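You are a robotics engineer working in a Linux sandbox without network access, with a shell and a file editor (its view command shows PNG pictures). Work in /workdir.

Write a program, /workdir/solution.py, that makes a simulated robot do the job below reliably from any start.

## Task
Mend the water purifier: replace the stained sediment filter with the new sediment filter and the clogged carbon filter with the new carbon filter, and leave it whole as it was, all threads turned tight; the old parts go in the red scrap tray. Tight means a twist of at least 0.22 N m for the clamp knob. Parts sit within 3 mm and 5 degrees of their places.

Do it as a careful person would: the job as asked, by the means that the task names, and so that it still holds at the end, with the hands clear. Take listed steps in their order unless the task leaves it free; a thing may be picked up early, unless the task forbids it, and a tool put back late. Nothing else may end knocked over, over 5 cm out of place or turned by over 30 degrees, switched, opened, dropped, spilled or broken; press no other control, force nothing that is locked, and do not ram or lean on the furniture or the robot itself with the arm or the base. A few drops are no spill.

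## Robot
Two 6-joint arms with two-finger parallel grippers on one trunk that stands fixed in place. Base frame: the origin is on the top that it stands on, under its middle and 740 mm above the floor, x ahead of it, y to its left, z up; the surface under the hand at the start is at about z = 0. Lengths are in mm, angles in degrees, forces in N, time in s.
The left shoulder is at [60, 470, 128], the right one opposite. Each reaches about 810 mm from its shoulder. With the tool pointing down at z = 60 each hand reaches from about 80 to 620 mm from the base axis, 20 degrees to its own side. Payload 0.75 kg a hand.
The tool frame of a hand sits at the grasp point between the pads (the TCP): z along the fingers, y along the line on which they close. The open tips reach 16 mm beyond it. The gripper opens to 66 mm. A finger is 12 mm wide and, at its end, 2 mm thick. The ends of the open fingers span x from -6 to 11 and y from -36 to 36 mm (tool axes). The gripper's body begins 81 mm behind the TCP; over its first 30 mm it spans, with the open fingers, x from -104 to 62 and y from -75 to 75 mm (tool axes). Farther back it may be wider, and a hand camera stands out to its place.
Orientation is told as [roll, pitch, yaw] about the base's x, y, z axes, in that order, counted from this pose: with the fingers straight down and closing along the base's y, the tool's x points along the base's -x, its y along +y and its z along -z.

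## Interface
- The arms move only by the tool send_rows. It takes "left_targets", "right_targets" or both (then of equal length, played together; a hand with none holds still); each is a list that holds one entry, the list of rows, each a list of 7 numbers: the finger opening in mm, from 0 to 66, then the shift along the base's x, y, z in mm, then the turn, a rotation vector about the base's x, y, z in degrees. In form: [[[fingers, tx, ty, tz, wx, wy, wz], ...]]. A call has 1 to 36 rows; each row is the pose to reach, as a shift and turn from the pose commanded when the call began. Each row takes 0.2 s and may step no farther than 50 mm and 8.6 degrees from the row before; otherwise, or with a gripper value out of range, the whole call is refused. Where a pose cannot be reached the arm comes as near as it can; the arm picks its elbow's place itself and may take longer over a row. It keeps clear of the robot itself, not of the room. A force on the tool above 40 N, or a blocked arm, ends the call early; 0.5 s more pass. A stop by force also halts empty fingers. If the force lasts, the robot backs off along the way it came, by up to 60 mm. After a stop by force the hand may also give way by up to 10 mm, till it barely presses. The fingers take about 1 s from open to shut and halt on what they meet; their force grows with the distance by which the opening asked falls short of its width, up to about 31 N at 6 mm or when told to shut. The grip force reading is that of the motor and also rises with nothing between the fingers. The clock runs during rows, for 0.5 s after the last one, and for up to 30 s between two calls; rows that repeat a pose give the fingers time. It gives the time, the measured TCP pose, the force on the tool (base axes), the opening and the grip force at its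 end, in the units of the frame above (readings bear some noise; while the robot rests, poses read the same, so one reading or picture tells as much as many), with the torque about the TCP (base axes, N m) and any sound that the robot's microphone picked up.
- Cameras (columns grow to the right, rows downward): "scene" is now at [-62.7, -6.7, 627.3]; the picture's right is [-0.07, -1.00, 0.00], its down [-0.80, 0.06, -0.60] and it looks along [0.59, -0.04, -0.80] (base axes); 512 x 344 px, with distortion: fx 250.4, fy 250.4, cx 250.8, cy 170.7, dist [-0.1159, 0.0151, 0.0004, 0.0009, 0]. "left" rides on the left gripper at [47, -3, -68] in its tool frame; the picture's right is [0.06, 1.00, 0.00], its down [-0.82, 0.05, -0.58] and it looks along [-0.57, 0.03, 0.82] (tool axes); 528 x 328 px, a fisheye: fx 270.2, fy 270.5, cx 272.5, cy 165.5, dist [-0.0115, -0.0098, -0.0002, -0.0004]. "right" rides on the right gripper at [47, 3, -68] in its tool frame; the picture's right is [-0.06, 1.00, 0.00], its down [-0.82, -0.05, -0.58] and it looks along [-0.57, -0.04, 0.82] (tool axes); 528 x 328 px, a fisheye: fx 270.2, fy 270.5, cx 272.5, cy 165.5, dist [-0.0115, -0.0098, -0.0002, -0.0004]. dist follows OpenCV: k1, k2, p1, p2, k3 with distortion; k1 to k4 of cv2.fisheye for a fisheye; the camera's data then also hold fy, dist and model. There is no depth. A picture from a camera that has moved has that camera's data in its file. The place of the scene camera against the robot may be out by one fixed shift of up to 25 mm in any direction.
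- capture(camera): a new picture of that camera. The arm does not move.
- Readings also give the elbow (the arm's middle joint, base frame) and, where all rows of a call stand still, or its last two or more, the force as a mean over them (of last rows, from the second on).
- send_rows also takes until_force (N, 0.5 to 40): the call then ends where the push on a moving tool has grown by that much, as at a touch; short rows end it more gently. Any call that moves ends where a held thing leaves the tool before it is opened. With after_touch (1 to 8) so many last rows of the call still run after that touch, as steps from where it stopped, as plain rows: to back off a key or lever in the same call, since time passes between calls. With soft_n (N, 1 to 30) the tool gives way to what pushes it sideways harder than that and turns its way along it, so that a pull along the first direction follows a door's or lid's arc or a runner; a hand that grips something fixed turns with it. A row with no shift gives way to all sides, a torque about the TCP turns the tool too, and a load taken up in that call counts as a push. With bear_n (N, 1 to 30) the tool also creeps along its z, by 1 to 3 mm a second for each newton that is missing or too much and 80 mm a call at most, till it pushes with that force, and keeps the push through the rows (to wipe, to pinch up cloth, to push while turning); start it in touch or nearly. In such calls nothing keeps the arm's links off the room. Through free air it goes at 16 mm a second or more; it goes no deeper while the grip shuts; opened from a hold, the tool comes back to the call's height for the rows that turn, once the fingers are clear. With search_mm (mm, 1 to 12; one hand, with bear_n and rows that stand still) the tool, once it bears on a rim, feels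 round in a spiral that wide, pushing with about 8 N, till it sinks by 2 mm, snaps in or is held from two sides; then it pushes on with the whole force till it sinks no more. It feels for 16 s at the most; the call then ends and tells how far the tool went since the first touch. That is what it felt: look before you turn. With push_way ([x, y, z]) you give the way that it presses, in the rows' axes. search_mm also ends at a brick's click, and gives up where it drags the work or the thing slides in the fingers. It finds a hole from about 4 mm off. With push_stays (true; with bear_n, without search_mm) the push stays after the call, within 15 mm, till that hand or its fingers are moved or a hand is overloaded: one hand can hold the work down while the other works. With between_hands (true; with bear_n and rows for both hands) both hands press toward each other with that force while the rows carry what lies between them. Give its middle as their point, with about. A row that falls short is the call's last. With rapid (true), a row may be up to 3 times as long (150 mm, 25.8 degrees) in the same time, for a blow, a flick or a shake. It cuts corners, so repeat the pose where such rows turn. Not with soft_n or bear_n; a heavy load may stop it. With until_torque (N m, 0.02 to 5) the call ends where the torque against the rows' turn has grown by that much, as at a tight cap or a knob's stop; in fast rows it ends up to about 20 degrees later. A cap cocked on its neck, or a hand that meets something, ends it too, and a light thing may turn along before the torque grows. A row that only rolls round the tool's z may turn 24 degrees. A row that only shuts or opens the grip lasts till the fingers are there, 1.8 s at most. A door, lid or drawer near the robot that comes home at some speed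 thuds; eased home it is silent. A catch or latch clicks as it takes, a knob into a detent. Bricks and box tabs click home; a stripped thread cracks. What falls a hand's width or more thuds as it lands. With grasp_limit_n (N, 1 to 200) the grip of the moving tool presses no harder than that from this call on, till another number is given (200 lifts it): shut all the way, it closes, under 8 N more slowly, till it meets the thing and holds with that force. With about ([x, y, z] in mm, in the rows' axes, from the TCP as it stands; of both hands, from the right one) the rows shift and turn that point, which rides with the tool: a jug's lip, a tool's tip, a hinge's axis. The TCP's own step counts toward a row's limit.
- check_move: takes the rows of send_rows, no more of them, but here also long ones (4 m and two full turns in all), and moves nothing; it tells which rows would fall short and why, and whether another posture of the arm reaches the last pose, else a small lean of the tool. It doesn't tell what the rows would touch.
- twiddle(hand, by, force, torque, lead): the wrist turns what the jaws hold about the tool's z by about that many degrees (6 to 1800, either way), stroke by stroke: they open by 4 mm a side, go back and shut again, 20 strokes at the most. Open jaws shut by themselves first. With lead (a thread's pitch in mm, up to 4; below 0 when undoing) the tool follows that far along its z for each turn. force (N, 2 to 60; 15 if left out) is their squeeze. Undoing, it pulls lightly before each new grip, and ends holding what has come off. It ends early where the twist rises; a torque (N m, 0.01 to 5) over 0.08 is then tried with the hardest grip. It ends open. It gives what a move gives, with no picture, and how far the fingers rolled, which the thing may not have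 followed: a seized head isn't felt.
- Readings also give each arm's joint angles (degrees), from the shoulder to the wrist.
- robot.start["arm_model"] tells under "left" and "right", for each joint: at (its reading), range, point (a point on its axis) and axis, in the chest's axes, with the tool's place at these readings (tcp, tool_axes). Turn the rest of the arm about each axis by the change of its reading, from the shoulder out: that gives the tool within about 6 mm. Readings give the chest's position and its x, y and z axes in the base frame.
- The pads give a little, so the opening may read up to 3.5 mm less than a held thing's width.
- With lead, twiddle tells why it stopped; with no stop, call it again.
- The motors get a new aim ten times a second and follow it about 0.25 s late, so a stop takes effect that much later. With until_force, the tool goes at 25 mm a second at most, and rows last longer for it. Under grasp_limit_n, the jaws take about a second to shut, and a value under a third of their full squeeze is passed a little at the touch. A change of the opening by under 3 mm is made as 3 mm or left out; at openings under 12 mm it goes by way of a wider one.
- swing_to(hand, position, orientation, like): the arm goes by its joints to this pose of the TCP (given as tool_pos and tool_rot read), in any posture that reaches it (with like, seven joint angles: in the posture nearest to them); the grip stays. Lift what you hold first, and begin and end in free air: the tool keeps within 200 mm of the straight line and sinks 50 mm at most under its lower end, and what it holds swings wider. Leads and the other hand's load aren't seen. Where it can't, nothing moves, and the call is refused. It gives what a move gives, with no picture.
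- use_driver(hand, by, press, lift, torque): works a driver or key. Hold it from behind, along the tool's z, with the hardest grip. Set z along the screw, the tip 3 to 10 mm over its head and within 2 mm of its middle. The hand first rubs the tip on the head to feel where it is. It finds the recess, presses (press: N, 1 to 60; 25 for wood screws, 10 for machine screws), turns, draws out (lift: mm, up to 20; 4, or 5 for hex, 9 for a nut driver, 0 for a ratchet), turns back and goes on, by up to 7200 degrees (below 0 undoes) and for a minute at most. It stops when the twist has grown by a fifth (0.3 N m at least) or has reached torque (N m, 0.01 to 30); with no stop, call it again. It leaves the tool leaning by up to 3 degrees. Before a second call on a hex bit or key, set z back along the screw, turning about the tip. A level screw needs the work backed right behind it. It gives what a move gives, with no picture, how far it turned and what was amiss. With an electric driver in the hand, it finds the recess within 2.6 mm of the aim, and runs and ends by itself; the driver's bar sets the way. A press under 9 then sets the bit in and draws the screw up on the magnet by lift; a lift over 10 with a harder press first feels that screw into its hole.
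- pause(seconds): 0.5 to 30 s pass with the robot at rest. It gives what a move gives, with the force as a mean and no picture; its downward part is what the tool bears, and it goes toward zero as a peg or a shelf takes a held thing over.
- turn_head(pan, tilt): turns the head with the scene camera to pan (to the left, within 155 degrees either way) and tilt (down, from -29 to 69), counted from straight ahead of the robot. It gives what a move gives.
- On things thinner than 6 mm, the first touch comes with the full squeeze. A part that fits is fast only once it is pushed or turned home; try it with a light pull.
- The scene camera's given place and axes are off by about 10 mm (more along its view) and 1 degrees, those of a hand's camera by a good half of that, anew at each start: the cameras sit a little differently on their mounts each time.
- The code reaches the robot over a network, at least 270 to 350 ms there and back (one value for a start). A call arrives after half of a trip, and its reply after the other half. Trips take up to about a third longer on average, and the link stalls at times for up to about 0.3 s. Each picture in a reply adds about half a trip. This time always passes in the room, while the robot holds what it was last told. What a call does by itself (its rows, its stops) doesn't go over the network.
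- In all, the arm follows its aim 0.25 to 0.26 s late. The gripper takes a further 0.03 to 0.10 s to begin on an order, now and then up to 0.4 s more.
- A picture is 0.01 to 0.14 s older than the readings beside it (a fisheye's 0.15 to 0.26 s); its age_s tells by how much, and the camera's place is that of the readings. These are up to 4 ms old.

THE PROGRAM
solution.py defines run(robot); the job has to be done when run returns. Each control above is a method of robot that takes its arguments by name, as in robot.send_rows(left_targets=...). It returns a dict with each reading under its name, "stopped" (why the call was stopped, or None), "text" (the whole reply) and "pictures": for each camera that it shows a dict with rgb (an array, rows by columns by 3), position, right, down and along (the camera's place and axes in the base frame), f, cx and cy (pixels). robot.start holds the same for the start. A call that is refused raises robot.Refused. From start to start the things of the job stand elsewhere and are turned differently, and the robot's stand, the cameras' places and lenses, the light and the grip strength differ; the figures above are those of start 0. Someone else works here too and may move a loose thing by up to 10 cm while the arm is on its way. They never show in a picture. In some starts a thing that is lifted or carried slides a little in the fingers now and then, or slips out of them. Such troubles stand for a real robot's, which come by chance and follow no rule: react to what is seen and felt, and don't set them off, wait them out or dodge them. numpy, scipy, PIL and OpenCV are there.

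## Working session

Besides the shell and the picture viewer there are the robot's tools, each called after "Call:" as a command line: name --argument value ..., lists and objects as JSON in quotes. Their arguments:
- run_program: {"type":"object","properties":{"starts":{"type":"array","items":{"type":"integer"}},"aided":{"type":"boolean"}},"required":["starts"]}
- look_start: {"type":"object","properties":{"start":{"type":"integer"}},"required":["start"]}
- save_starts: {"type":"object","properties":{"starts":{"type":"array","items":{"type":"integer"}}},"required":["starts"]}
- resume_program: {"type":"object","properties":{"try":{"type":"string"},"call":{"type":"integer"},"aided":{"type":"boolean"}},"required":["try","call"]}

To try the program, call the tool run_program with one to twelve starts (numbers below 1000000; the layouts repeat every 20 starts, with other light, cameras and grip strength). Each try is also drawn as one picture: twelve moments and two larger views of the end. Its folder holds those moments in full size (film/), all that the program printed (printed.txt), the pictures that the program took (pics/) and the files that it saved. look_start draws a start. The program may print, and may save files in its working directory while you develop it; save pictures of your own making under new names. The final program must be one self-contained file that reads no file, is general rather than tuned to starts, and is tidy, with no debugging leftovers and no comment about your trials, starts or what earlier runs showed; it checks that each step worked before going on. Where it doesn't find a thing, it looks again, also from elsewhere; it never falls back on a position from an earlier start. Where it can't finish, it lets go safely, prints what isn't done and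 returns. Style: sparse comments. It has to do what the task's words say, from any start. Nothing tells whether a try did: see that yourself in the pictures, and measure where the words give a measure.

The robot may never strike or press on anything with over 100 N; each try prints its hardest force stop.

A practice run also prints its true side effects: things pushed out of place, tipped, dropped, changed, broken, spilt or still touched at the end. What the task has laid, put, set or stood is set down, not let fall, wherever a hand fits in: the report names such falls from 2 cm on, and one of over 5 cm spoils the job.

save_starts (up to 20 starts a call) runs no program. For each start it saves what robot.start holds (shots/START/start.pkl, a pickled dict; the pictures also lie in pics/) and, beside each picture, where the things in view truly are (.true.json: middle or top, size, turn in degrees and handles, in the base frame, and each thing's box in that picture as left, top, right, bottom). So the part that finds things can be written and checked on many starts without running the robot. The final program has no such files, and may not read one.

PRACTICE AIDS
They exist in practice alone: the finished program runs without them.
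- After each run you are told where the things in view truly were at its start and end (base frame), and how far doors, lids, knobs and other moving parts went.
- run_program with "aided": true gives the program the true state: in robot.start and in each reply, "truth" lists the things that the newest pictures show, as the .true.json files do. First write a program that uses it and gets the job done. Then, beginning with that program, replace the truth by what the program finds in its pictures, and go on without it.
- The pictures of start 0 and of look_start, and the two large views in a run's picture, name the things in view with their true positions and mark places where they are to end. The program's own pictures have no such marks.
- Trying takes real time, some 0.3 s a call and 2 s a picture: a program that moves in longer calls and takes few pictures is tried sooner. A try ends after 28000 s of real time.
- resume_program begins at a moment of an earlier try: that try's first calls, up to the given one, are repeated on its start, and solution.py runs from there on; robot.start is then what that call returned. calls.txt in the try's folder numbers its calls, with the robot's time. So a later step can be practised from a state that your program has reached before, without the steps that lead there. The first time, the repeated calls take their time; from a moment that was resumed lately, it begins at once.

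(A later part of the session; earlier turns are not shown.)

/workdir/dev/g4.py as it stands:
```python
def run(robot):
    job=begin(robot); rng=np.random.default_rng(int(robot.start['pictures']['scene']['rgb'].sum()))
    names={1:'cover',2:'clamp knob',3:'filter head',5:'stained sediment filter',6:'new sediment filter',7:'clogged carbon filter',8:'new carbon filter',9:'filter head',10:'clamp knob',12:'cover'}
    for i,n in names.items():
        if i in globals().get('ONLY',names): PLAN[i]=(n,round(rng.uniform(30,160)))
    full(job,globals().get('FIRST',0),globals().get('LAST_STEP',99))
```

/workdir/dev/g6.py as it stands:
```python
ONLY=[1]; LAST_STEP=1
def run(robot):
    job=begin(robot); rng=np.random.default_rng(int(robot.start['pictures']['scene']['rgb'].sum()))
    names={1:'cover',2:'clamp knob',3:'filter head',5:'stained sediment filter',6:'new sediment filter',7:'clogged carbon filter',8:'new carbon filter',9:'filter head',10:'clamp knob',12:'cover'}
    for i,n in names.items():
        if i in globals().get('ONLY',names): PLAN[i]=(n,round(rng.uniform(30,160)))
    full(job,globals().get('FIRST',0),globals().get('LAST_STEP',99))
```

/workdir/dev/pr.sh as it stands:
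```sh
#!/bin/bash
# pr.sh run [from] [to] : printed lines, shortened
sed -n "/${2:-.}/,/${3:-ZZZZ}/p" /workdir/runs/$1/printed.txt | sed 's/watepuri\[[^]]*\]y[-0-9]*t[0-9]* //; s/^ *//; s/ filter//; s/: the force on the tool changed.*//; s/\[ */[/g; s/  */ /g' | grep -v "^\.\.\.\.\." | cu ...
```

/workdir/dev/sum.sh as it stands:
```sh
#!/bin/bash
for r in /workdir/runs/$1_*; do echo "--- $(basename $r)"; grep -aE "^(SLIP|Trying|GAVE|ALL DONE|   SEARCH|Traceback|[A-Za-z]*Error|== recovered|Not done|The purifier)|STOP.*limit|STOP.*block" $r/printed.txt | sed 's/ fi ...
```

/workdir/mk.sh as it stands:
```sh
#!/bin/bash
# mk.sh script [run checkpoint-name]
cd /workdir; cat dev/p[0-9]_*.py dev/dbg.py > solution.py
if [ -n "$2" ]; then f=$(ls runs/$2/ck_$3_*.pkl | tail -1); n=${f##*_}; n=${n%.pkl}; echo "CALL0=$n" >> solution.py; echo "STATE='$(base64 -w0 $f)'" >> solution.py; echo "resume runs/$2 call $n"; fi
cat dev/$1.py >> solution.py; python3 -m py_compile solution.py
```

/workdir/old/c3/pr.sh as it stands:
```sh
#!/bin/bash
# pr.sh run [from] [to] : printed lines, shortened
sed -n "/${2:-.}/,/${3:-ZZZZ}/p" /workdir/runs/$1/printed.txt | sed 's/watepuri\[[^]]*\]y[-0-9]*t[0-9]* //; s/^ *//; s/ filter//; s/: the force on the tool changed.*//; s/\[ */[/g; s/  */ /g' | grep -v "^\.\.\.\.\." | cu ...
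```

Call:
run_program --starts '[41,44,51,52]' --aided true

```text
start 41: the program ran to its end; ended at 993 s after 361 calls; force stops 0; side effects: none; picture: runs/049_start41/film.png
truly, at the start (base frame, mm): water purifier middle [259.0, -27.0, 83.0], turned -49.0 degrees; new sediment filter middle [346.0, 339.0, 54.0], turned -90.0 degrees; new carbon filter middle [346.0, 267.0, 54.0], turned -90.0 degrees; purifier cover middle [241.0, -6.0, 164.0], turned -49.0 degrees; stained sediment filter middle [188.0, -2.0, 76.0], turned -49.0 degrees; scrap top [324.0, -295.0, 4.0], turned -111.0 degrees; purifier leaflet middle [545.0, -5.0, 133.0], turned -89.0 degrees; red scrap tray middle [324.0, -295.0, 15.0], turned -111.0 degrees; purple spares tray middle [346.0, 303.0, 7.0], turned -90.0 degrees
truly, at the end (base frame, mm): water purifier middle [259.0, -27.0, 83.0], turned -49.0 degrees; new sediment filter middle [346.0, 340.0, 54.0], turned -90.0 degrees; new carbon filter middle [385.0, 320.0, 30.0], turned -43.0 degrees; membrane filter middle [295.0, -10.0, 76.0], turned -49.0 degrees; purifier cover middle [241.0, -7.0, 164.0], turned 131.0 degrees; stained sediment filter middle [188.0, -2.0, 76.0], turned -49.0 degrees; clogged carbon filter middle [238.0, -59.0, 76.0], turned -49.0 degrees; scrap top [324.0, -295.0, 4.0], turned -111.0 degrees; purple spares tray middle [346.0, 304.0, 7.0], turned -90.0 degrees; red scrap tray middle [324.0, -295.0, 15.0], turned -111.0 degrees; blue shorts middle [461.0, 528.0, 34.0], its own corners (two of the hem, then the upper outer ends) [[471.0, 574.0, 1.0], [342.0, 565.0, 1.0], [343.0, 460.0, 6.0], [491.0, 435.0, 2.0]], the middle of its top edge [385.0, 508.0, 1.0],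 18% lying open
................................................................................................................................................................................................................................................................................................................................................................................................................................................................................................................................................................................................................................................................................................................................................................................................................................................................................................................................................................................................................................................................................................................................................................................................................................................................................................................................................................................................................................................................................................................................................................................................................................................................................................................................................................................................................................................................................................................................................................................................................................................................................................................................................................................................................................................................................................................................................................................................................................................................................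...................................................................................................................

start 44: the program ran to its end; ended at 1175 s after 420 calls; force stops 0; side effects: none; picture: runs/049_start44/film.png
truly, at the start (base frame, mm): water purifier middle [289.0, 56.0, 83.0], turned -82.0 degrees; new sediment filter middle [285.0, 332.0, 54.0], turned -94.0 degrees; new carbon filter middle [281.0, 261.0, 54.0], turned -94.0 degrees; membrane filter middle [328.0, 52.0, 76.0], turned -82.0 degrees; mineral filter middle [318.0, 127.0, 76.0], turned -82.0 degrees; purifier cover middle [285.0, 84.0, 164.0], turned -82.0 degrees; stained sediment filter middle [242.0, 116.0, 76.0], turned -82.0 degrees; clogged carbon filter middle [253.0, 41.0, 76.0], turned -82.0 degrees; scrap top [226.0, -266.0, 4.0], turned -82.0 degrees; purple spares tray middle [283.0, 296.0, 7.0], turned -94.0 degrees; blue shorts middle [411.0, 528.0, 34.0], its own corners (two of the hem, then the upper outer ends) [[421.0, 574.0, 1.0], [292.0, 565.0, 1.0], [293.0, 461.0, 6.0], [441.0, 435.0, 2.0]], the middle of its top edge [335.0, 508.0, 1.0], 18% lying open; red scrap tray middle [226.0, -266.0, 15.0], turned -82.0 degrees; purifier leaflet middle [504.0, -56.0, 133.0], turned -89.0 degrees
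truly, at the end (base frame, mm): water purifier middle [289.0, 57.0, 83.0], turned -82.0 degrees; new sediment filter middle [285.0, 332.0, 54.0], turned -94.0 degrees; new carbon filter middle [281.0, 261.0, 54.0], turned -94.0 degrees; membrane filter middle [328.0, 52.0, 76.0], turned -82.0 degrees; mineral filter middle [318.0, 127.0, 76.0], turned -82.0 degrees; filter head middle [285.0, 84.0, 135.0], turned -82.0 degrees; purifier cover middle [286.0, 85.0, 164.0], turned 8.0 degrees; clamp knob middle [285.0, 84.0, 162.0], turned -83.0 degrees; stained sediment filter middle [242.0, 116.0, 76.0], turned -82.0 degrees; clogged carbon filter middle [253.0, 41.0, 76.0], turned -82.0 degrees; scrap top [227.0, -267.0, 4.0], turned -81.0 degrees; purple spares tray middle [283.0, 296.0, 7.0], turned -94.0 degrees; red scrap tray middle [227.0, -267.0, 15.0], turned -81.0 degrees; blue shorts middle [411.0, 528.0, 34.0], its own corners (two of the hem, then the upper outer ends) [[421.0, 574.0, 1.0], [292.0, 565.0, 1.0], [293.0, 461.0, 6.0], [441.0, 435.0, 2.0]], the middle of its top edge [335.0, 508.0, 1.0], 18% lying open
...................................................................................................................................................................................................................................................................................................................................................................................................................................................................................................................................................................................................................................................................................................................................................................................................................................................................................................................................................................................................................................................................................................................................................................................................................................................................................................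................................................................................................................................................................................................................................................................................................................................................................................................................................................................................................................................................................................................................................................................................................................................................................................................................................................................................................................................................................................................................................................................................................................................................................................................................................................................................................

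start 51: the program ran to its end; ended at 1024 s after 373 calls; force stops 0; side effects: none; picture: runs/049_start51/film.png
truly, at the start (base frame, mm): water purifier middle [283.0, -79.0, 83.0], turned -83.0 degrees; new sediment filter middle [334.0, 329.0, 54.0], turned 177.0 degrees; new carbon filter middle [390.0, 261.0, 54.0], turned -84.0 degrees; membrane filter middle [322.0, -85.0, 76.0], turned -83.0 degrees; mineral filter middle [313.0, -9.0, 76.0], turned -83.0 degrees; purifier cover middle [280.0, -51.0, 164.0], turned -83.0 degrees; stained sediment filter middle [238.0, -18.0, 76.0], turned -83.0 degrees; clogged carbon filter middle [247.0, -94.0, 76.0], turned -83.0 degrees; scrap top [388.0, -345.0, 4.0], turned -118.0 degrees; red scrap tray middle [388.0, -345.0, 15.0], turned -118.0 degrees; purple spares tray middle [386.0, 296.0, 7.0], turned -84.0 degrees; purifier leaflet middle [607.0, -37.0, 133.0], turned -90.0 degrees
truly, at the end (base frame, mm): water purifier middle [284.0, -79.0, 83.0], turned -83.0 degrees; new sediment filter middle [334.0, 329.0, 54.0], turned 177.0 degrees; new carbon filter middle [390.0, 261.0, 54.0], turned -84.0 degrees; purifier cover middle [279.0, -51.0, 164.0], turned 7.0 degrees; stained sediment filter middle [238.0, -18.0, 76.0], turned -83.0 degrees; clogged carbon filter middle [247.0, -94.0, 76.0], turned -83.0 degrees; scrap top [388.0, -345.0, 4.0], turned -118.0 degrees; red scrap tray middle [388.0, -345.0, 15.0], turned -118.0 degrees; purple spares tray middle [386.0, 296.0, 7.0], turned -84.0 degrees; blue shorts middle [511.0, 528.0, 34.0], its own corners (two of the hem, then the upper outer ends) [[521.0, 574.0, 1.0], [392.0, 565.0, 1.0], [393.0, 460.0, 6.0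], [541.0, 435.0, 2.0]], the middle of its top edge [435.0, 508.0, 1.0], 18% lying open
........................................................................................................................................................................................................................................................................................................................................................................................................................................................................................................................................................................................................................................................................................................................................................................................................................................................................................................................................................................................................................................................................................................................................................................................................................................................................................................................................................................................................................................................................................................................................................................................................................................................................................................................................................................................................................................................................................................................................................................................................................................................................................................................................................................................................................................................................................................................................................................................................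...........................................................................................................................................................................................

start 52: the program ran to its end; ended at 1183 s after 450 calls; force stops 0; side effects: none; picture: runs/049_start52/film.png
truly, at the start (base frame, mm): water purifier middle [221.0, -52.0, 83.0], turned -75.0 degrees; new sediment filter middle [325.0, 322.0, 54.0], turned -88.0 degrees; new carbon filter middle [368.0, 251.0, 54.0], turned -74.0 degrees; purifier cover middle [214.0, -25.0, 164.0], turned -75.0 degrees; stained sediment filter middle [168.0, 2.0, 76.0], turned -75.0 degrees; clogged carbon filter middle [187.0, -72.0, 76.0], turned -75.0 degrees; scrap top [370.0, -280.0, 4.0], turned -96.0 degrees; red scrap tray middle [370.0, -280.0, 15.0], turned -96.0 degrees; purple spares tray middle [358.0, 285.0, 7.0], turned -74.0 degrees; purifier leaflet middle [592.0, -3.0, 133.0], turned -89.0 degrees
truly, at the end (base frame, mm): water purifier middle [221.0, -52.0, 83.0], turned -75.0 degrees; new sediment filter middle [325.0, 322.0, 54.0], turned -88.0 degrees; new carbon filter middle [368.0, 251.0, 54.0], turned -74.0 degrees; membrane filter middle [261.0, -52.0, 76.0], turned -75.0 degrees; mineral filter middle [241.0, 21.0, 76.0], turned -75.0 degrees; purifier cover middle [213.0, -25.0, 164.0], turned -75.0 degrees; stained sediment filter middle [168.0, 2.0, 76.0], turned -75.0 degrees; clogged carbon filter middle [187.0, -72.0, 76.0], turned -75.0 degrees; scrap top [372.0, -280.0, 4.0], turned -95.0 degrees; purple spares tray middle [358.0, 285.0, 7.0], turned -74.0 degrees; red scrap tray middle [372.0, -280.0, 15.0], turned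 -95.0 degrees; blue shorts middle [511.0, 528.0, 34.0], its own corners (two of the hem, then the upper outer ends) [[521.0, 574.0, 1.0], [392.0, 565.0, 1.0], [393.0, 460.0, 6.0], [541.0, 435.0, 2.0]], the middle of its top edge [435.0, 508.0, 1.0], 18% lying open
......................................................................................................................................................................................................................................................................................................................................................................................................................................................................................................................................................................................................................................................................................................................................................................................................................................................................................................................................................................................................................................................................................................................................................................................................................................................................................................................................................................................................................................................................................................................................................................................................................................................................................................................................................................................................................................................................................................................................................................................................................................................................................................................................................................................................................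.............................................................................................................................................................................................................................................................................................................................................................................
```

```bash
cd /workdir; dev/sum.sh 049 | grep -v "^SLIP\|recovered"; for s in 41 44 51 52; do grep -ac "^      hunt" runs/049_start$s/printed.txt; done
```

```text
--- 049_start41
 SEARCH #35 16s cover [80.7 209.5 36.4] lean 175 puricove[85, 217, 39]y100t180
 SEARCH #126 16s cover [242.2 312.7 46.5] lean 179 puricove[241, 323, 39]y168t180
 SEARCH #184 17s cover [92.2 197.2 39. ] lean 1 puricove[97, 201, 39]y58t0
 SEARCH #260 11s cover [36.4 207.4 38.8] lean 172 puricove[45, 211, 39]y53t180
Trying to take the cover off: the cover is not where it was seen.
 SEARCH #291 15s cover [17.4 225.8 43.4] lean 179 puricove[22, 226, 39]y77t180
ALL DONE
--- 049_start44
 SEARCH #35 18s cover [104. 15.9 37.1] lean 159 puricove[105, 24, 42]y-69t159
 SEARCH #153 26s cover [276.9 80. 159.1] lean 1 puricove[286, 84, 164]y-172t0
 SEARCH #231 15s cover [125.7 -40.7 44. ] lean 161 puricove[112, -56, 42]y34t160
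 SEARCH #326 13s cover [129.5 -109.5 20.7] lean 167 puricove[108, -133, 40]y153t175
ALL DONE
--- 049_start51
 SEARCH #35 19s cover [49.6 117.6 45.4] lean 163 puricove[57, 112, 41]y-137t163
 SEARCH #151 17s cover [50.9 143.9 43.1] lean 178 puricove[60, 143, 39]y-117t180
 SEARCH #210 18s cover [208.4 -283.2 31.6] lean 3 puricove[206, -283, 39]y-13t0
 SEARCH #289 15s cover [281.9 -53. 159.4] lean 1 puricove[281, -52, 164]y7t0
 SEARCH #310 23s cover [281.6 -52.8 159.4] lean 1 puricove[280, -52, 164]y7t0
ALL DONE
--- 049_start52
 SEARCH #34 19s cover [70.7 -216.6 34.7] lean 174 puricove[66, -225, 39]y11t180
 SEARCH #96 17s cover [53.3 206.8 36. ] lean 0 puricove[42, 203, 39]y81t0
 SEARCH #177 14s cover [118.5 288.9 40.5] lean 179 puricove[104, 284, 39]y-76t180
 SEARCH #235 12s cover [210.8 -312.4 35. ] lean 0 puricove[211, -311, 39]y-87t0
 SEARCH #329 13s cover [208.1 -25.5 168.6] lean 1 puricove[211, -26, 173]y-73t0
 SEARCH #375 14s cover [209.6 -286. 49.9] lean 11 puricove[209, -284, 54]y-86t12
ALL DONE
10
9
11
12
```

```bash
cd /workdir && W=190 dev/pr.sh 049_start41 "SEARCH #260" "SEARCH #291" | head -20; W=190 dev/pr.sh 049_start44 "SEARCH #326" "recovered" | head -30
```

```text
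SEARCH #260 11s cover [36.4 207.4 38.8] lean 172 puricove[45, 211, 39]y53t180
choose left cover cost 1189 spin 152 lean 132 0.4s
choose left cover cost 2 spin -21 lean 0 0.1s
choose right cover cost 1247 spin -42 lean 132 0.4s
choose right cover cost 13 spin -43 lean 24 0.1s
look #262 l cover ok q0.99 c1.00 0.5s [40. 209.1 43.8] l179 d [-2.2 1.8 -5.2 0.2 7.7 0.1] puricove[45, 211, 39]y53t180
choose left cover cost 2 spin -22 lean 1 0.1s
look #264 l cover ok q0.99 c0.75 0.4s [42.8 205.9 40.6] l179 d [-1.1 3.4 3.3 -1.1 0.8 -0.3] puricove[45, 211, 39]y53t180
close_in #265 t719 left [-13.3 251.6 67.2] z [0.8 0.5 -57.3] q6 -20.8 F [0. 0.5 0.1] Tz -0.02 w 39.6
seize #266 t721 left [-13.5 251.6 67.1] z [0.8 0.5 -57.3] q6 -20.6 F [0.3 0.8 -0.2] Tz 0.03 w 6.2
lift #267 t723 left [-12.2 256.2 84.9] z [1.2 1.7 -57.3] q6 -20.9 F [-1.1 -0.2 -4.9] Tz 0.05 w 6.2
carry #268 t730 left [261.9 20.8 393.4] z [-1.1 -57.3 -0.9] q6 -6.2 F [-3.4 4.8 -5.1] Tz -0.10 w 5.8
look #270 r cover ok q0.74 c0.26 3.2s [249.3 10.1 303.2] l89 d [8.6 21.2 -14.6 1.9 -1.3 -4.8] puricove[250, 10, 310]y-179t100
look #272 r cover FAIL q0.55 c0.42 1.2s [249.3 10.1 303.2] l89 d [0. 0. 0. -0. 0. -0.] puricove[250, 10, 311]y-179t100
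Trying to take the cover off: the cover is not where it was seen.
== trouble done at call 272, t=741
lift #276 t754 left [262.9 17.1 455. ] z [-1.2 -57.3 -0.9] q6 12.1 F [-3.2 3.4 -5.9] Tz 0.05 w 5.8
carry #277 t762 left [-48.3 254.6 106.6] z [-0. -0.6 -57.3] q6 13.6 F [2.8 5. -3.2] Tz 0.04 w 5.8
inspect #278 cover ok [0.4 69.6 -11.3] axis [3.4 0. ] at [19.3 238.4 118. ] y75.8 puricove[23, 246, 89]y80t172
bear 7.4 #280 t768 left [-52. 243.8 73. ] z [-1.5 -3.8 -57.2] q6 12.1 F [-1.2 -0.2 0.4] Tz 0.02 w 5.8
SEARCH #326 13s cover [129.5 -109.5 20.7] lean 167 puricove[108, -133, 40]y153t175
choose left cover cost 1318 spin -70 lean 127 0.4s
choose left cover cost 12 spin -46 lean 20 0.1s
choose right cover cost 1367 spin 151 lean 127 0.4s
choose right cover cost 3 spin -11 lean 5 0.1s
look #328 r cover ok q0.91 c0.86 0.5s [118.3 -118.8 36.5] l174 d [3.8 -4.1 -18.3 8.7 0.1 -0.1] puricove[108, -133, 40]y153t175
choose right cover cost 3 spin -12 lean 4 0.1s
look #330 r cover ok q0.98 c0.90 0.4s [112.9 -122.5 41.7] l175 d [2.6 -2.7 -5.7 4.2 -0.2 -0.9] puricove[108, -133, 40]y153t175
close_in #332 t932 right [174.3 -152.5 71.9] z [1.8 -6.5 -56.9] q6 14.0 F [0.7 1.2 -1. ] Tz 0.01 w 40.0
seize #333 t934 right [173.8 -152.4 71.7] z [1.7 -6.5 -56.9] q6 13.9 F [0.3 2.6 0.3] Tz -0.06 w 5.7
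lift #334 t936 right [172.8 -155.2 90.4] z [1.3 -7.6 -56.8] q6 13.4 F [0. 0.6 -5.2] Tz 0.00 w 5.7
carry #335 t942 right [264.3 -23. 257.9] z [-0.5 57.3 -0.5] q6 -44.8 F [-3.4 -4.2 -0.6] Tz -0.08 w 5.7
look #337 l cover ok q0.98 c0.99 3.6s [259.6 -18.1 323.7] l84 d [-9.3 -3.8 -20.1 -2. 7. -0.7] puricove[269, -9, 327]y-105t84
look #339 l cover ok q0.96 c0.98 0.7s [260.2 -17.5 325.3] l83 d [1.4 0.8 0.9 0.4 0.2 -0.1] puricove[269, -9, 327]y-105t84
look #342 l cover ok q0.95 c0.98 1.1s [259.8 -16.9 325.6] l83 d [0.1 -0.4 0.6 -0. 0.1 -0. ] puricove[269, -9, 328]y-105t83
look #345 l cover ok q0.95 c0.99 0.3s [259.9 -16.3 325.4] l83 d [-0.2 -0.1 0.5 -0.1 -0.1 0.1] puricove[269, -8, 327]y-105t84
close_in #345 t971 left [264.1 22.4 337.4] z [-4.2 -48.6 -30. ] q6 -60.1 F [0.1 -1.2 0.3] Tz 0.06 w 53.8
seize #346 t974 left [263.7 22.4 337.8] z [-4.4 -48.6 -30. ] q6 -60.1 F [-0.1 -0.1 0.3] Tz 0.19 w 32.8
carry #350 t992 left [67.6 -132. 110.3] z [-20.4 -12.2 -52.1] q6 110.4 F [0.6 -4. 1.2] Tz -0.11 w 32.8
inspect #351 cover ok [-24.5 0.1 74.8] axis [23. 0.] at [60.3 -136.9 32. ] y30.3 puricove[72, -134, 73]y31t1
bear -1.8 #353 t997 left [69. -138. 76.5] z [-20.1 -11.9 -52.3] q6 109.9 F [1. 1.9 3.1] Tz 0.11 w 32.8
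bear -1.8 #354 t999 left [69. -138. 76.5] z [-20.1 -12.1 -52.3] q6 109.7 F [2.1 -6.5 5.5] Tz -0.01 w 32.8
look #357 l cover ok q0.98 c0.70 0.8s [63.9 -143.7] y31.0 d [1.9 -1.3] skew [-2.6 0. ] rise 1.2 puricove[74, -140, 39]y31t0
look #360 l purifier ok q0.87 c0.95 2.7s [276.5 79.3] y8.6 d [-0.1 -0.4] skew [-2.9 0.5] rise -1.3 filthead[285, 84, 135]y-82t0 clamknob[285, 84, 162]y-83t0
== recovered done at call 360, t=1011
```

```bash
cd /workdir && (echo "ONLY=[2,3,5,6,7,8,9,10]"; cat dev/g4.py) > dev/g6.py && ./mk.sh g6
```

```text
(no output)
```

Call:
run_program --starts '[54,55,56,57]' --aided true

```text
start 54: the program ran to its end; ended at 863 s after 277 calls; force stops 0; side effects: none; picture: runs/050_start54/film.png
truly, at the start (base frame, mm): water purifier middle [304.0, -10.0, 83.0], turned -70.0 degrees; new sediment filter middle [364.0, 335.0, 54.0], turned 40.0 degrees; new carbon filter middle [383.0, 266.0, 54.0], turned -89.0 degrees; purifier cover middle [295.0, 16.0, 164.0], turned -70.0 degrees; stained sediment filter middle [246.0, 39.0, 76.0], turned -70.0 degrees; clogged carbon filter middle [272.0, -33.0, 76.0], turned -70.0 degrees; scrap top [324.0, -313.0, 4.0], turned -116.0 degrees; red scrap tray middle [324.0, -313.0, 15.0], turned -116.0 degrees; purple spares tray middle [382.0, 302.0, 7.0], turned -89.0 degrees; purifier leaflet middle [603.0, -51.0, 133.0], turned -88.0 degrees
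truly, at the end (base frame, mm): water purifier middle [304.0, -10.0, 83.0], turned -70.0 degrees; new sediment filter middle [364.0, 335.0, 54.0], turned 40.0 degrees; new carbon filter middle [383.0, 266.0, 54.0], turned -89.0 degrees; membrane filter middle [343.0, -7.0, 76.0], turned -70.0 degrees; mineral filter middle [318.0, 65.0, 76.0], turned -70.0 degrees; filter head middle [15.0, 228.0, 17.0], turned -104.0 degrees; purifier cover middle [33.0, -225.0, 39.0], turned -16.0 degrees; clamp knob middle [198.0, -224.0, 11.0], turned -42.0 degrees; stained sediment filter middle [119.0, -9.0, 22.0], turned -68.0 degrees; clogged carbon filter middle [272.0, -33.0, 76.0], turned -70.0 degrees; scrap top [324.0, -313.0, 4.0], turned -116.0 degrees; red scrap tray middle [324.0, -313.0, 15.0], turned -116.0 degrees; purple spares tray middle [382.0, 302.0, 7.0], turned -89.0 degrees; blue shorts middle [511.0, 528.0, 34.0], its own corners (two of the hem, then the upper outer ends) [[521.0, 574.0, 1.0], [392.0, 565.0, 1.0], [393.0, 460.0, 6.0], [541.0, 435.0, 2.0]], the middle of its top edge [435.0, 508.0, 1.0], 18% lying open
...............................................................................................................................................................................................................................................................................................................................................................................................................................................................................................................................................................................................................................................................................................................................................................................................................................................................................................................................................................................................................................................................................................................................................................................................................................................................................................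....................................................................................................................................................................................................................................................................................................................................................................................................................................................................................................................................................................................................................................................................................................................................................................................................................................................................................................................................................................................................................................................................................................................................................................................................................................................................................................

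start 55: the program ran to its end; ended at 591 s after 181 calls; force stops 3, the hardest at 43 N; side effects: none; picture: runs/050_start55/film.png
truly, at the start (base frame, mm): water purifier middle [329.0, 0.0, 83.0], turned -116.0 degrees; new sediment filter middle [395.0, 278.0, 54.0], turned -104.0 degrees; new carbon filter middle [378.0, 208.0, 54.0], turned -104.0 degrees; membrane filter middle [359.0, -26.0, 76.0], turned -116.0 degrees; purifier cover middle [341.0, 25.0, 164.0], turned -116.0 degrees; stained sediment filter middle [324.0, 76.0, 76.0], turned -116.0 degrees; clogged carbon filter middle [291.0, 8.0, 76.0], turned -116.0 degrees; scrap top [382.0, -377.0, 4.0], turned -83.0 degrees; purple spares tray middle [386.0, 243.0, 7.0], turned -104.0 degrees; purifier leaflet middle [597.0, -116.0, 133.0], turned -85.0 degrees; red scrap tray middle [382.0, -377.0, 15.0], turned -83.0 degrees
truly, at the end (base frame, mm): water purifier middle [212.0, 109.0, 83.0], turned -166.0 degrees; new sediment filter middle [400.0, 289.0, 54.0], turned -110.0 degrees; new carbon filter middle [375.0, 221.0, 54.0], turned -110.0 degrees; membrane filter middle [211.0, 69.0, 76.0], turned -167.0 degrees; filter head middle [239.0, 115.0, 136.0], turned -166.0 degrees; purifier cover middle [20.0, -232.0, 39.0], turned -92.0 degrees; clamp knob middle [239.0, 116.0, 170.0], turned -101.0 degrees; clogged carbon filter middle [193.0, 143.0, 76.0], turned -165.0 degrees; scrap top [382.0, -377.0, 4.0], turned -83.0 degrees; red scrap tray middle [382.0, -377.0, 15.0], turned -83.0 degrees; purple spares tray middle [388.0, 256.0, 7.0], turned -110.0 degrees; blue shorts middle [511.0, 478.0, 34.0], its own corners (two of the hem, then the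 upper outer ends) [[521.0, 524.0, 1.0], [392.0, 515.0, 1.0], [393.0, 411.0, 6.0], [541.0, 385.0, 2.0]], the middle of its top edge [435.0, 458.0, 1.0], 18% lying open
........................................................................................................................................................................................................................................................................................................................................................................................................................................................................................................................................................................................................................................................................................................................................................................................................................................................................................................................................................................................................................................................................................................................................................................................................................................................................................................................................................................................................................................................................................................................................................................................................................................................................................................................................................................................................................................................................................................................................................................................................................................................................................................................................................................................................................................................................................................................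...........................................................................................................................................................................................................................................................................

start 56: the program ran to its end; ended at 852 s after 295 calls; force stops 1, the hardest at 48 N; side effects: wp old sediment was dropped, not set down; picture: runs/050_start56/film.png
truly, at the start (base frame, mm): water purifier middle [344.0, 50.0, 83.0], turned -100.0 degrees; new sediment filter middle [325.0, 331.0, 54.0], turned 121.0 degrees; new carbon filter middle [328.0, 254.0, 54.0], turned -108.0 degrees; membrane filter middle [379.0, 33.0, 76.0], turned -100.0 degrees; mineral filter middle [393.0, 108.0, 76.0], turned -100.0 degrees; filter head middle [349.0, 77.0, 135.0], turned -100.0 degrees; purifier cover middle [349.0, 77.0, 164.0], turned -100.0 degrees; stained sediment filter middle [318.0, 121.0, 76.0], turned -100.0 degrees; clogged carbon filter middle [304.0, 47.0, 76.0], turned -100.0 degrees; scrap top [317.0, -307.0, 4.0], turned -104.0 degrees; purple spares tray middle [340.0, 288.0, 7.0], turned -108.0 degrees; red scrap tray middle [317.0, -307.0, 15.0], turned -104.0 degrees; purifier leaflet middle [569.0, -23.0, 133.0], turned -88.0 degrees; blue shorts middle [461.0, 528.0, 34.0], its own corners (two of the hem, then the upper outer ends) [[471.0, 574.0, 1.0], [342.0, 565.0, 1.0], [343.0, 461.0, 6.0], [491.0, 435.0, 2.0]], the middle of its top edge [385.0, 508.0, 1.0], 18% lying open
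truly, at the end (base frame, mm): water purifier middle [344.0, 50.0, 83.0], turned -100.0 degrees; new sediment filter middle [325.0, 331.0, 54.0], turned 121.0 degrees; new carbon filter middle [328.0, 254.0, 54.0], turned -108.0 degrees; membrane filter middle [379.0, 33.0, 76.0], turned -100.0 degrees; mineral filter middle [413.0, 168.0, 22.0], turned 78.0 degrees; filter head middle [29.0, 230.0, 17.0], turned -117.0 degrees; purifier cover middle [158.0, -102.0, 39.0], turned -44.0 degrees; clamp knob middle [174.0, 212.0, 11.0], turned 139.0 degrees; stained sediment filter middle [197.0, 163.0, 22.0], turned -100.0 degrees; clogged carbon filter middle [304.0, 47.0, 76.0], turned -100.0 degrees; scrap top [317.0, -307.0, 4.0], turned -104.0 degrees; red scrap tray middle [317.0, -307.0, 15.0], turned -104.0 degrees; purple spares tray middle [339.0, 289.0, 7.0], turned -108.0 degrees; blue shorts middle [461.0, 528.0, 34.0], its own corners (two of the hem, then the upper outer ends) [[471.0, 574.0, 1.0], [342.0, 565.0, 1.0], [343.0, 461.0, 6.0], [491.0, 435.0, 2.0]], the middle of its top edge [385.0, 508.0, 1.0], 18% lying open
.........................................................................................................................................................................................................................................................................................................................................................................................................................................................................................................................................................................................................................................................................................................................................................................................................................................................................................................................................................................................................................................................................................................................................................................................................................................................................................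..........................................................................................................................................................................................................................................................................................................................................................................................................................................................................................................................................................................................................................................................................................................................................................................................................................................................................................................................................................................................................................................................................................................................................................................................................................................................................................................

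start 57: the program ran to its end; ended at 871 s after 308 calls; force stops 0; side effects: none; picture: runs/050_start57/film.png
truly, at the start (base frame, mm): water purifier middle [301.0, -95.0, 83.0], turned -90.0 degrees; new sediment filter middle [331.0, 284.0, 54.0], turned -81.0 degrees; new carbon filter middle [342.0, 213.0, 54.0], turned -81.0 degrees; membrane filter middle [339.0, -105.0, 76.0], turned -90.0 degrees; mineral filter middle [340.0, -29.0, 76.0], turned -90.0 degrees; purifier cover middle [301.0, -67.0, 164.0], turned -90.0 degrees; stained sediment filter middle [264.0, -29.0, 76.0], turned -90.0 degrees; clogged carbon filter middle [263.0, -105.0, 76.0], turned -90.0 degrees; scrap top [348.0, -320.0, 4.0], turned -97.0 degrees; blue shorts middle [461.0, 478.0, 34.0], its own corners (two of the hem, then the upper outer ends) [[471.0, 524.0, 1.0], [342.0, 515.0, 1.0], [343.0, 410.0, 6.0], [491.0, 385.0, 2.0]], the middle of its top edge [385.0, 458.0, 1.0], 18% lying open; red scrap tray middle [348.0, -320.0, 15.0], turned -97.0 degrees; purifier leaflet middle [554.0, -107.0, 133.0], turned -90.0 degrees; purple spares tray middle [337.0, 248.0, 7.0], turned -81.0 degrees
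truly, at the end (base frame, mm): water purifier middle [301.0, -95.0, 83.0], turned -90.0 degrees; new sediment filter middle [331.0, 284.0, 54.0], turned -81.0 degrees; new carbon filter middle [342.0, 213.0, 54.0], turned -81.0 degrees; membrane filter middle [339.0, -105.0, 76.0], turned -90.0 degrees; mineral filter middle [340.0, -29.0, 76.0], turned -90.0 degrees; filter head middle [288.0, 396.0, 19.0], turned 14.0 degrees; purifier cover middle [21.0, 237.0, 39.0], turned -104.0 degrees; clamp knob middle [190.0, 180.0, 11.0], turned -100.0 degrees; stained sediment filter middle [99.0, -48.0, 22.0], turned -90.0 degrees; clogged carbon filter middle [263.0, -105.0, 76.0], turned -90.0 degrees; scrap top [348.0, -320.0, 4.0], turned -97.0 degrees; red scrap tray middle [348.0, -320.0, 15.0], turned -97.0 degrees; purple spares tray middle [337.0, 248.0, 7.0], turned -81.0 degrees; blue shorts middle [461.0, 479.0, 33.0], its own corners (two of the hem, then the upper outer ends) [[471.0, 524.0, 1.0], [335.0, 511.0, 1.0], [346.0, 414.0, 2.0], [491.0, 385.0, 2.0]], the middle of its top edge [386.0, 458.0, 1.0], 18% lying open
.............................................................................................................................................................................................................................................................................................................................................................................................................................................................................................................................................................................................................................................................................................................................................................................................................................................................................................................................................................................................................................................................................................................................................................................................................................................................................................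......................................................................................................................................................................................................................................................................................................................................................................................................................................................................................................................................................................................................................................................................................................................................................................................................................................................................................................................................................................................................................................................................................................................................................................................................................................................................................................
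```

```bash
cd /workdir; dev/sum.sh 050 | grep -v "recovered" | sed 's/Trying to //; s/STOP \([0-9]*\).*/STOP \1/'
```

```text
--- 050_start54
SLIP 93 clamp knob at [271.8 73.4 152.4] t=247 w 0.0
 SEARCH #105 66s clamp knob [270.5 55.7 144.7] lean 178 clamknob[268, 58, 145]y-169t180
SLIP 162 head at [298.4 16.8 186.3] t=478 w 0.0
 SEARCH #168 11s head [296. 23.4 134.5] lean 1 filthead[294, 16, 136]y-70t0
SLIP 210 stained sediment at [169.4 -31.1 31.6] t=622 w 0.0
 SEARCH #223 29s stained sediment [128.8 -3.3 22.2] lean 85 staisedi[119, -9, 22]y-68t90
scrap the stained sediment: the right hand has no way to take the stained sediment.
 SEARCH #239 27s stained sediment [105.7 -4.4 21.3] lean 89 staisedi[119, -9, 22]y-68t90
scrap the stained sediment: the right hand has no way to take the stained sediment.
 SEARCH #255 29s stained sediment [128.3 -3.9 22.1] lean 85 staisedi[119, -9, 22]y-68t90
scrap the stained sediment: the right hand has no way to take the stained sediment.
 SEARCH #271 30s stained sediment [125.8 -4. 23.8] lean 89 staisedi[119, -9, 22]y-68t90
scrap the stained sediment: the right hand has no way to take the stained sediment.
GAVE UP scrap the stained sediment
--- 050_start55
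SLIP 106 clamp knob at [339.8 32.6 180.8] t=284 w 0.0
 SEARCH #119 156s clamp knob [346. 28.4 169.4] lean 2 clamknob[341, 26, 170]y-27t0
 STOP 137
unscrew the clamp knob: the left hand met something.
SLIP 139 clamp knob at [278.7 52. 188.7] t=448 stopped in row 1 (left hand): the held thing left the tool; w 0.0
 SEARCH #145 36s clamp knob [276.1 59.1 169.7] lean 2 clamknob[275, 53, 170]y-46t0
SLIP 156 clamp knob at [213.2 192.4 119.6] t=519 stopped in row 10 (left hand): the held thing left the tool; w 0.0
 SEARCH #163 21s clamp knob [238.8 122.8 171.9] lean 3 clamknob[239, 116, 170]y-71t0
 STOP 177
SLIP 177 clamp knob at [227.4 156.8 155.2] t=581 stopped in row 7 (left hand): the force on the tool passed i w 0.0
GAVE UP unscrew the clamp knob
--- 050_start56
SLIP 31 cover at [356.3 76.4 153.3] t=72 stopped in row 5 (right hand): the held thing left the tool; w 0.0
 SEARCH #40 22s cover [346.3 68.6 163.4] lean 0 puricove[349, 77, 164]y-101t0
SLIP 126 clamp knob at [270.7 146.2 151.2] t=323 w 0.0
 SEARCH #138 135s clamp knob [308.2 104.2 145.7] lean 91 clamknob[314, 117, 151]y-137t90
SLIP 179 head at [305.1 101.2 182.6] t=524 w 0.0
 SEARCH #185 10s head [336.7 70.3 133.9] lean 1 filthead[348, 77, 136]y-99t0
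SLIP 225 stained sediment at [212.4 118.2 24.3] t=643 w 0.0
 SEARCH #242 34s stained sediment [193.5 153.5 22. ] lean 91 staisedi[197, 163, 22]y-100t90
scrap the stained sediment: the left hand has no way to take the stained sediment.
 SEARCH #256 22s stained sediment [193.9 153.3 21.4] lean 89 staisedi[197, 163, 22]y-100t90
 STOP 263
scrap the stained sediment: the left hand met something.
 SEARCH #275 23s stained sediment [194. 153.2 20.9] lean 89 staisedi[197, 163, 22]y-100t90
scrap the stained sediment: the left hand has no way to take the stained sediment.
 SEARCH #289 24s stained sediment [194. 153.3 21.7] lean 89 staisedi[197, 163, 22]y-100t90
scrap the stained sediment: the left hand has no way to take the stained sediment.
GAVE UP scrap the stained sediment
--- 050_start57
SLIP 95 clamp knob at [184.9 52.2 129.6] t=239 w 0.0
 SEARCH #103 28s clamp knob [253.8 133.8 11.5] lean 1 clamknob[257, 136, 11]y147t180
SLIP 143 head at [226.1 -120.7 166.3] t=380 w 0.0
 SEARCH #151 11s head [134.3 9. 15.7] lean 179 filthead[139, 15, 17]y-85t180
take the head off: the left hand does not get to the head.
 SEARCH #181 12s head [123.2 26. 16.7] lean 179 filthead[128, 31, 17]y-84t180
SLIP 236 stained sediment at [189.9 -104.3 31. ] t=642 w 0.0
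 SEARCH #252 33s stained sediment [106.5 -50.2 23. ] lean 90 staisedi[99, -48, 22]y-90t90
scrap the stained sediment: the right hand has no way to take the stained sediment.
 SEARCH #274 46s stained sediment [105.1 -56.3 25.1] lean 90 staisedi[99, -48, 22]y-90t90
scrap the stained sediment: the right hand has no way to take the stained sediment.
 SEARCH #288 26s stained sediment [106.8 -49.8 22.2] lean 89 staisedi[99, -48, 22]y-90t90
scrap the stained sediment: the right hand has no way to take the stained sediment.
 SEARCH #302 28s stained sediment [106.6 -50.2 22.3] lean 90 staisedi[99, -48, 22]y-90t90
scrap the stained sediment: the right hand has no way to take the stained sediment.
GAVE UP scrap the stained sediment
```

```bash
cd /workdir && W=170 dev/pr.sh 050_start55 "SEARCH #119" "SEARCH #145" | head -18; echo; W=170 dev/pr.sh 050_start56 "SEARCH #256" "== trouble" | head; echo;  W=170 dev/pr.sh 050_start57 "SEARCH #151" "== trouble" | head -20; ls runs/050_start54/ck_tr* runs/050_start56/ck_tr* runs/050_start57/ck_tr* | tr '\n' ' '
```

```text
SEARCH #119 156s clamp knob [346. 28.4 169.4] lean 2 clamknob[341, 26, 170]y-27t0
choose left clamp knob cost 10 spin 43 lean 2 0.8s
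choose left clamp knob cost 563 spin 48 lean 154 0.1s
choose right clamp knob cost 16 spin -1 lean 17 0.8s
choose right clamp knob cost 585 spin -66 lean 158 0.1s
look #122 l clamp knob ok q0.81 c1.00 0.6s [341.9 32.4 170.2] l1 d [-4.5 3.9 1. -0.4 2.2 0. ] clamknob[341, 26, 170]y-27t0
choose left clamp knob cost 5 spin -3 lean 1 0.7s
look #124 l clamp knob ok q0.73 c1.00 0.9s [340.6 31.8 170.3] l1 d [-1.5 -0.4 0.1 1. 0.8 4.6] clamknob[341, 26, 170]y-27t0
look #127 l clamp knob ok q0.74 c1.00 0.7s [340.8 30.8 168.9] l1 d [0.3 -1. -1.4 0.2 -1. -4.6] clamknob[341, 26, 170]y-27t0
look #131 l clamp knob ok q0.78 c1.00 0.2s [340. 31.1 168.7] l1 d [-0.9 0.3 -0.1 -0.1 0.4 -1.7] clamknob[341, 26, 170]y-27t0
close_in #131 t430 left [340. 27.3 179.1] z [-0. 0.6 -57.3] q6 -2.0 F [0.3 0.5 -0.8] Tz 0.05 w 54.0
seize #132 t433 left [341.4 28.5 179. ] z [0.1 0.7 -57.3] q6 -2.0 F [-1.6 5.2 0.3] Tz -0.04 w 34.6
lift #133 t435 left [342.1 27.8 186.8] z [-1.5 3.4 -57.2] q6 -1.8 F [-11.3 18. -28. ] Tz -0.01 w 32.3
DROP clamp knob
carry #135 t439 left [337.2 28.2 186.8] z [-1.8 3.5 -57.2] q6 -1.8 F [-9.2 12.3 -7. ] Tz 0.00 w 32.2
inspect #136 clamp knob ok [2.6 0.4 27.6] axis [1.5 -1.1] at [335.4 32.3 159.5] y-2.0 clamknob[336, 26, 170]y-42t0
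STOP 137 stopped in row 16 (left hand): the force on the tool passed its limit at 40 N (the readings are from after the
Trying to unscrew the clamp knob: the left hand met something.

SEARCH #256 22s stained sediment [193.9 153.3 21.4] lean 89 staisedi[197, 163, 22]y-100t90
choose left stained sediment cost 59 spin 29 lean 39 0.8s
choose left stained sediment cost 81 spin -96 lean 39 0.7s
choose right stained sediment cost 176 spin -69 lean 39 0.7s
choose right stained sediment cost 179 spin 70 lean 42 0.7s
look #260 l stained sediment ok q0.70 c1.00 1.6s [193.3 153.3 22. ] l89 d [-1.1 0.1 -0.6 0.2 0.5 0.8] staisedi[197, 163, 22]y-100t90
choose left stained sediment cost 56 spin 30 lean 39 1.0s
look #262 l stained sediment ok q0.72 c1.00 0.6s [191.9 159.2 17.7] l89 d [4.5 6.2 -2.6 0.9 -0.2 0. ] staisedi[197, 163, 22]y-100t90
STOP 263 stopped in row 3 (left hand): the force on the tool passed its limit at 48 N (the readings are from after the 
Trying to scrap the stained sediment: the left hand met something.

SEARCH #151 11s head [134.3 9. 15.7] lean 179 filthead[139, 15, 17]y-85t180
choose left head cost 1264 spin -84 lean 141 0.8s
choose left head cost 12 spin 41 lean 21 0.1s
choose right head cost 1239 spin 71 lean 139 0.9s
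choose right head cost 17 spin 55 lean 21 0.1s
look #155 l head ok q0.90 c1.00 1.3s [134.3 8.9 15.7] l179 d [-0.1 -0.1 -0. 0. 0. -0. ] filthead[139, 15, 17]y-85t180
choose left head cost 12 spin 41 lean 21 0.0s
look #157 l head ok q0.88 c1.00 1.1s [137.3 12.8 18.3] l179 d [-3.1 3.5 -2.7 -0.7 -0.2 -0.6] filthead[139, 15, 17]y-85t180
look #160 l head ok q0.88 c1.00 1.3s [137.7 13.4 18.3] l179 d [-0.5 0.5 0.1 0. -0.1 -0.1] filthead[139, 15, 17]y-85t180
look #162 l head ok q0.88 c1.00 1.2s [137.4 13.2 18. ] l179 d [0.3 -0.1 0.2 0. 0.1 0.2] filthead[139, 15, 17]y-85t180
look #166 l head ok q0.82 c1.00 0.6s [137.1 15.4 18.1] l179 d [0.1 2.2 -0.1 -0.2 -0.1 -0.6] filthead[138, 16, 17]y-84t180
look #169 l head ok q0.82 c1.00 0.7s [133.8 19.3 18.3] l179 d [2.9 4.3 -0.1 0.3 0.1 0.4] filthead[135, 20, 17]y-85t180
look #171 l head ok q0.82 c1.00 0.4s [130.8 23.6 18.3] l179 d [2.6 4.5 -0.1 0. -0. 0.3] filthead[132, 25, 17]y-85t180
look #173 l head ok q0.80 c1.00 0.5s [127. 27.7 18.2] l179 d [3.4 4.5 0. -0.1 -0. 0.4] filthead[129, 29, 17]y-85t180
Trying to take the head off: the left hand does not get to the filter head.
== trouble done at call 173, t=455
runs/050_start54/ck_trouble_162.pkl runs/050_start54/ck_trouble_210.pkl runs/050_start54/ck_trouble_228.pkl runs/050_start54/ck_trouble_244.pkl runs/050_start54/ck_trouble_260.pkl runs/050_start54/ck_trouble_93.pkl runs/050_start56/ck_trouble_126.pkl runs/050_start56/ck_trouble_179.pkl runs/050_start56/ck_trouble_225.pkl runs/050_start56/ck_trouble_246.pkl runs/050_start56/ck_trouble_263.pkl runs/050_start56/ck_trouble_279.pkl runs/050_start56/ck_trouble_31.pkl runs/050_start57/ck_trouble_143.pkl runs/050_start57/ck_trouble_173.pkl runs/050_start57/ck_trouble_236.pkl runs/050_start57/ck_trouble_256.pkl runs/050_start57/ck_trouble_278.pkl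 runs/050_start57/ck_trouble_292.pkl runs/050_start57/ck_trouble_95.pkl 
```

```bash
cd /workdir && python3 - <<'E'
import cv2,glob,numpy as np
ims=[]
for r,n in (('54',223),('56',242),('57',252)):
    F=sorted(glob.glob(f'runs/050_start{r}/hunt_*.png'),key=lambda f:abs(int(f.split('_')[-1][:-4])-n+8))
    F=[f for f in F if cv2.imread(f).shape[0]==328][:1]; ims.append(cv2.imread(F[0]))
cv2.imwrite('v/a.png',np.hstack(ims))
E
```

```text
(no output)
```

View /workdir/v/a.png

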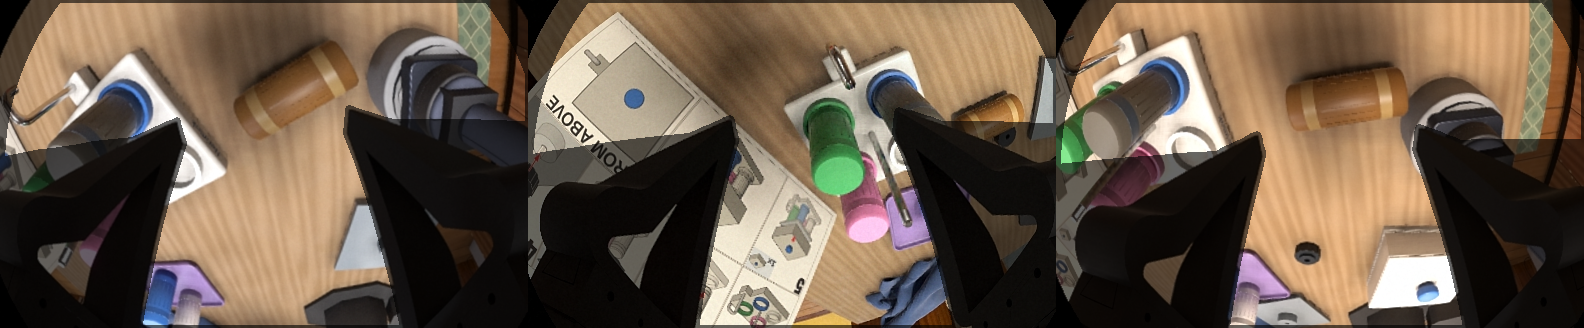

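```bash
cd /workdir && W=150 dev/pr.sh 050_start57 "SLIP 95" "recovered" | grep -a "hunt\|look\|inspect" | head -12; W=150 dev/pr.sh 050_start54 "SEARCH #105" "recovered" | grep -a "look\|inspect"; ls runs/050_start57/pics | sed -n '1,200p' | tr '\n' ' ' | cut -c1-300
```

```text
hunt #100 4s at [185. 52. 151.] 0.55/0.00 [274. 130. 17.] l91 | 0.54/0.00 [274. 129. 9.] l1 | 0.49/0.00 [277. 130. 8.] l178 clamknob[257, 136, 11]y147
hunt #103 20s at [274. 130. 35.] 1.09/0.55 [254. 134. 12.] l1 | 1.09/0.56 [254. 134. 12.] l1 | 1.09/0.60 [255. 133. 12.] l178 clamknob[257, 136, 11]y1
look #107 l clamp knob ok q0.80 c0.86 1.1s [254.5 133.8 9.8] l1 d [0.8 -0. -1.7 -0.2 -1. 0. ] clamknob[257, 136, 11]y147t180
look #109 l clamp knob ok q0.65 c1.00 0.5s [256.8 134.4 6.9] l6 d [3.2 1.4 -2.8 4.3 -4.7 -4.5] clamknob[257, 136, 11]y147t180
look #112 l clamp knob ok q0.60 c0.99 0.4s [256.5 134.3 6.7] l7 d [0. -0.8 -0.1 -3.8 -1.8 -4.5] clamknob[257, 136, 11]y147t180
look #114 l clamp knob ok q0.55 c0.99 0.5s [257. 135.1 7. ] l5 d [0.1 1.1 0.2 1.4 1.7 1.7] clamknob[257, 136, 11]y147t180
inspect #118 clamp knob ok [2. -0.2 24.8] axis [5. 0.2] at [194.1 174.8 35.1] y104.5 clamknob[195, 177, 50]y-101t175
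look #126 l clamp knob ok q0.61 c0.92 0.5s [188.7 176.8] y105.3 d [0. -1.] skew [1.1 0.1] rise 2.7 clamknob[190, 180, 11]y-100t180
look #130 r purifier ok q0.80 c0.93 3.9s [307.2 -73.8] y0.3 d [-3.2 -3. ] skew [-2.2 -0.7] rise -3.4 filthead[301, -67, 136]y-90t0 clamknob[190, 180, 
look #107 l clamp knob ok q0.79 c1.00 1.1s [270.6 55.2 144.9] l177 d [-0.3 -0.3 -0.2 0.7 1.4 -0. ] clamknob[268, 58, 145]y-169t180
look #109 l clamp knob ok q0.67 c1.00 0.9s [271.5 55.8 144.2] l179 d [-0.9 -0.1 0.7 -3.7 0.1 4.7] clamknob[268, 58, 145]y-169t180
look #113 l clamp knob ok q0.60 c1.00 0.5s [271. 55.7 143.6] l178 d [0.4 -0.2 0.6 -0.4 0.7 1.8] clamknob[268, 58, 145]y-169t180
look #118 r clamp knob ok q0.81 c1.00 0.7s [264.3 5.7 323.5] l82 d [-13.8 -2.2 -9.3 2.8 7.3 14.9] clamknob[266, -3, 328]y-2t93
look #120 r clamp knob ok q0.73 c1.00 0.4s [259.4 4. 326.7] l88 d [5.4 3.6 1.9 -1.4 -6.1 -5. ] clamknob[266, -3, 327]y-2t93
look #123 r clamp knob ok q0.72 c1.00 0.5s [260.1 0.9 323.9] l90 d [-2.8 -0.7 3. -4.3 -0.8 5. ] clamknob[266, -3, 326]y-2t93
look #125 r clamp knob ok q0.75 c1.00 0.7s [259.4 0.8 324. ] l92 d [0.9 1.1 0.2 2.5 -3.4 5. ] clamknob[266, -3, 325]y-2t93
look #127 r clamp knob ok q0.75 c1.00 0.6s [259.8 0.9 321.7] l91 d [-2.4 0.7 -0. 1.1 0.8 -5. ] clamknob[267, -3, 325]y-2t93
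look #131 r clamp knob ok q0.68 c1.00 0.5s [258.8 0.9 321.6] l90 d [0. 0.8 -0. -1.3 1.2 2. ] clamknob[267, -3, 324]y-2t93
inspect #137 clamp knob ok [-3.6 -0. 21.2] axis [24.3 0.2] at [191.4 -220.3 40.8] y-0.6 clamknob[200, -225, 51]y-42t4
look #144 r clamp knob ok q0.97 c0.71 0.2s [188.9 -220.4] y-0.0 d [-0. -0.3] skew [2.5 1.4] rise 1.8 clamknob[198, -224, 11]y-42t0
look #148 l purifier ok q0.80 c0.82 3.8s [298.4 18.4] y19.3 d [0.7 5.5] skew [-0.1 -0.8] rise -3.6 filthead[295, 16, 136]y-70t0 clamknob[198, -224, 11
000_left.json 000_left.png 000_right.json 000_right.png 000_scene.json 000_scene.png 003_left.json 003_left.png 005_right.json 005_right.png 006_scene.json 006_scene.png 009_right.json 009_right.png 012_scene.json 012_scene.png 013_scene.json 013_scene.png 014_scene.json 014_scene.png 015_scene.json
```

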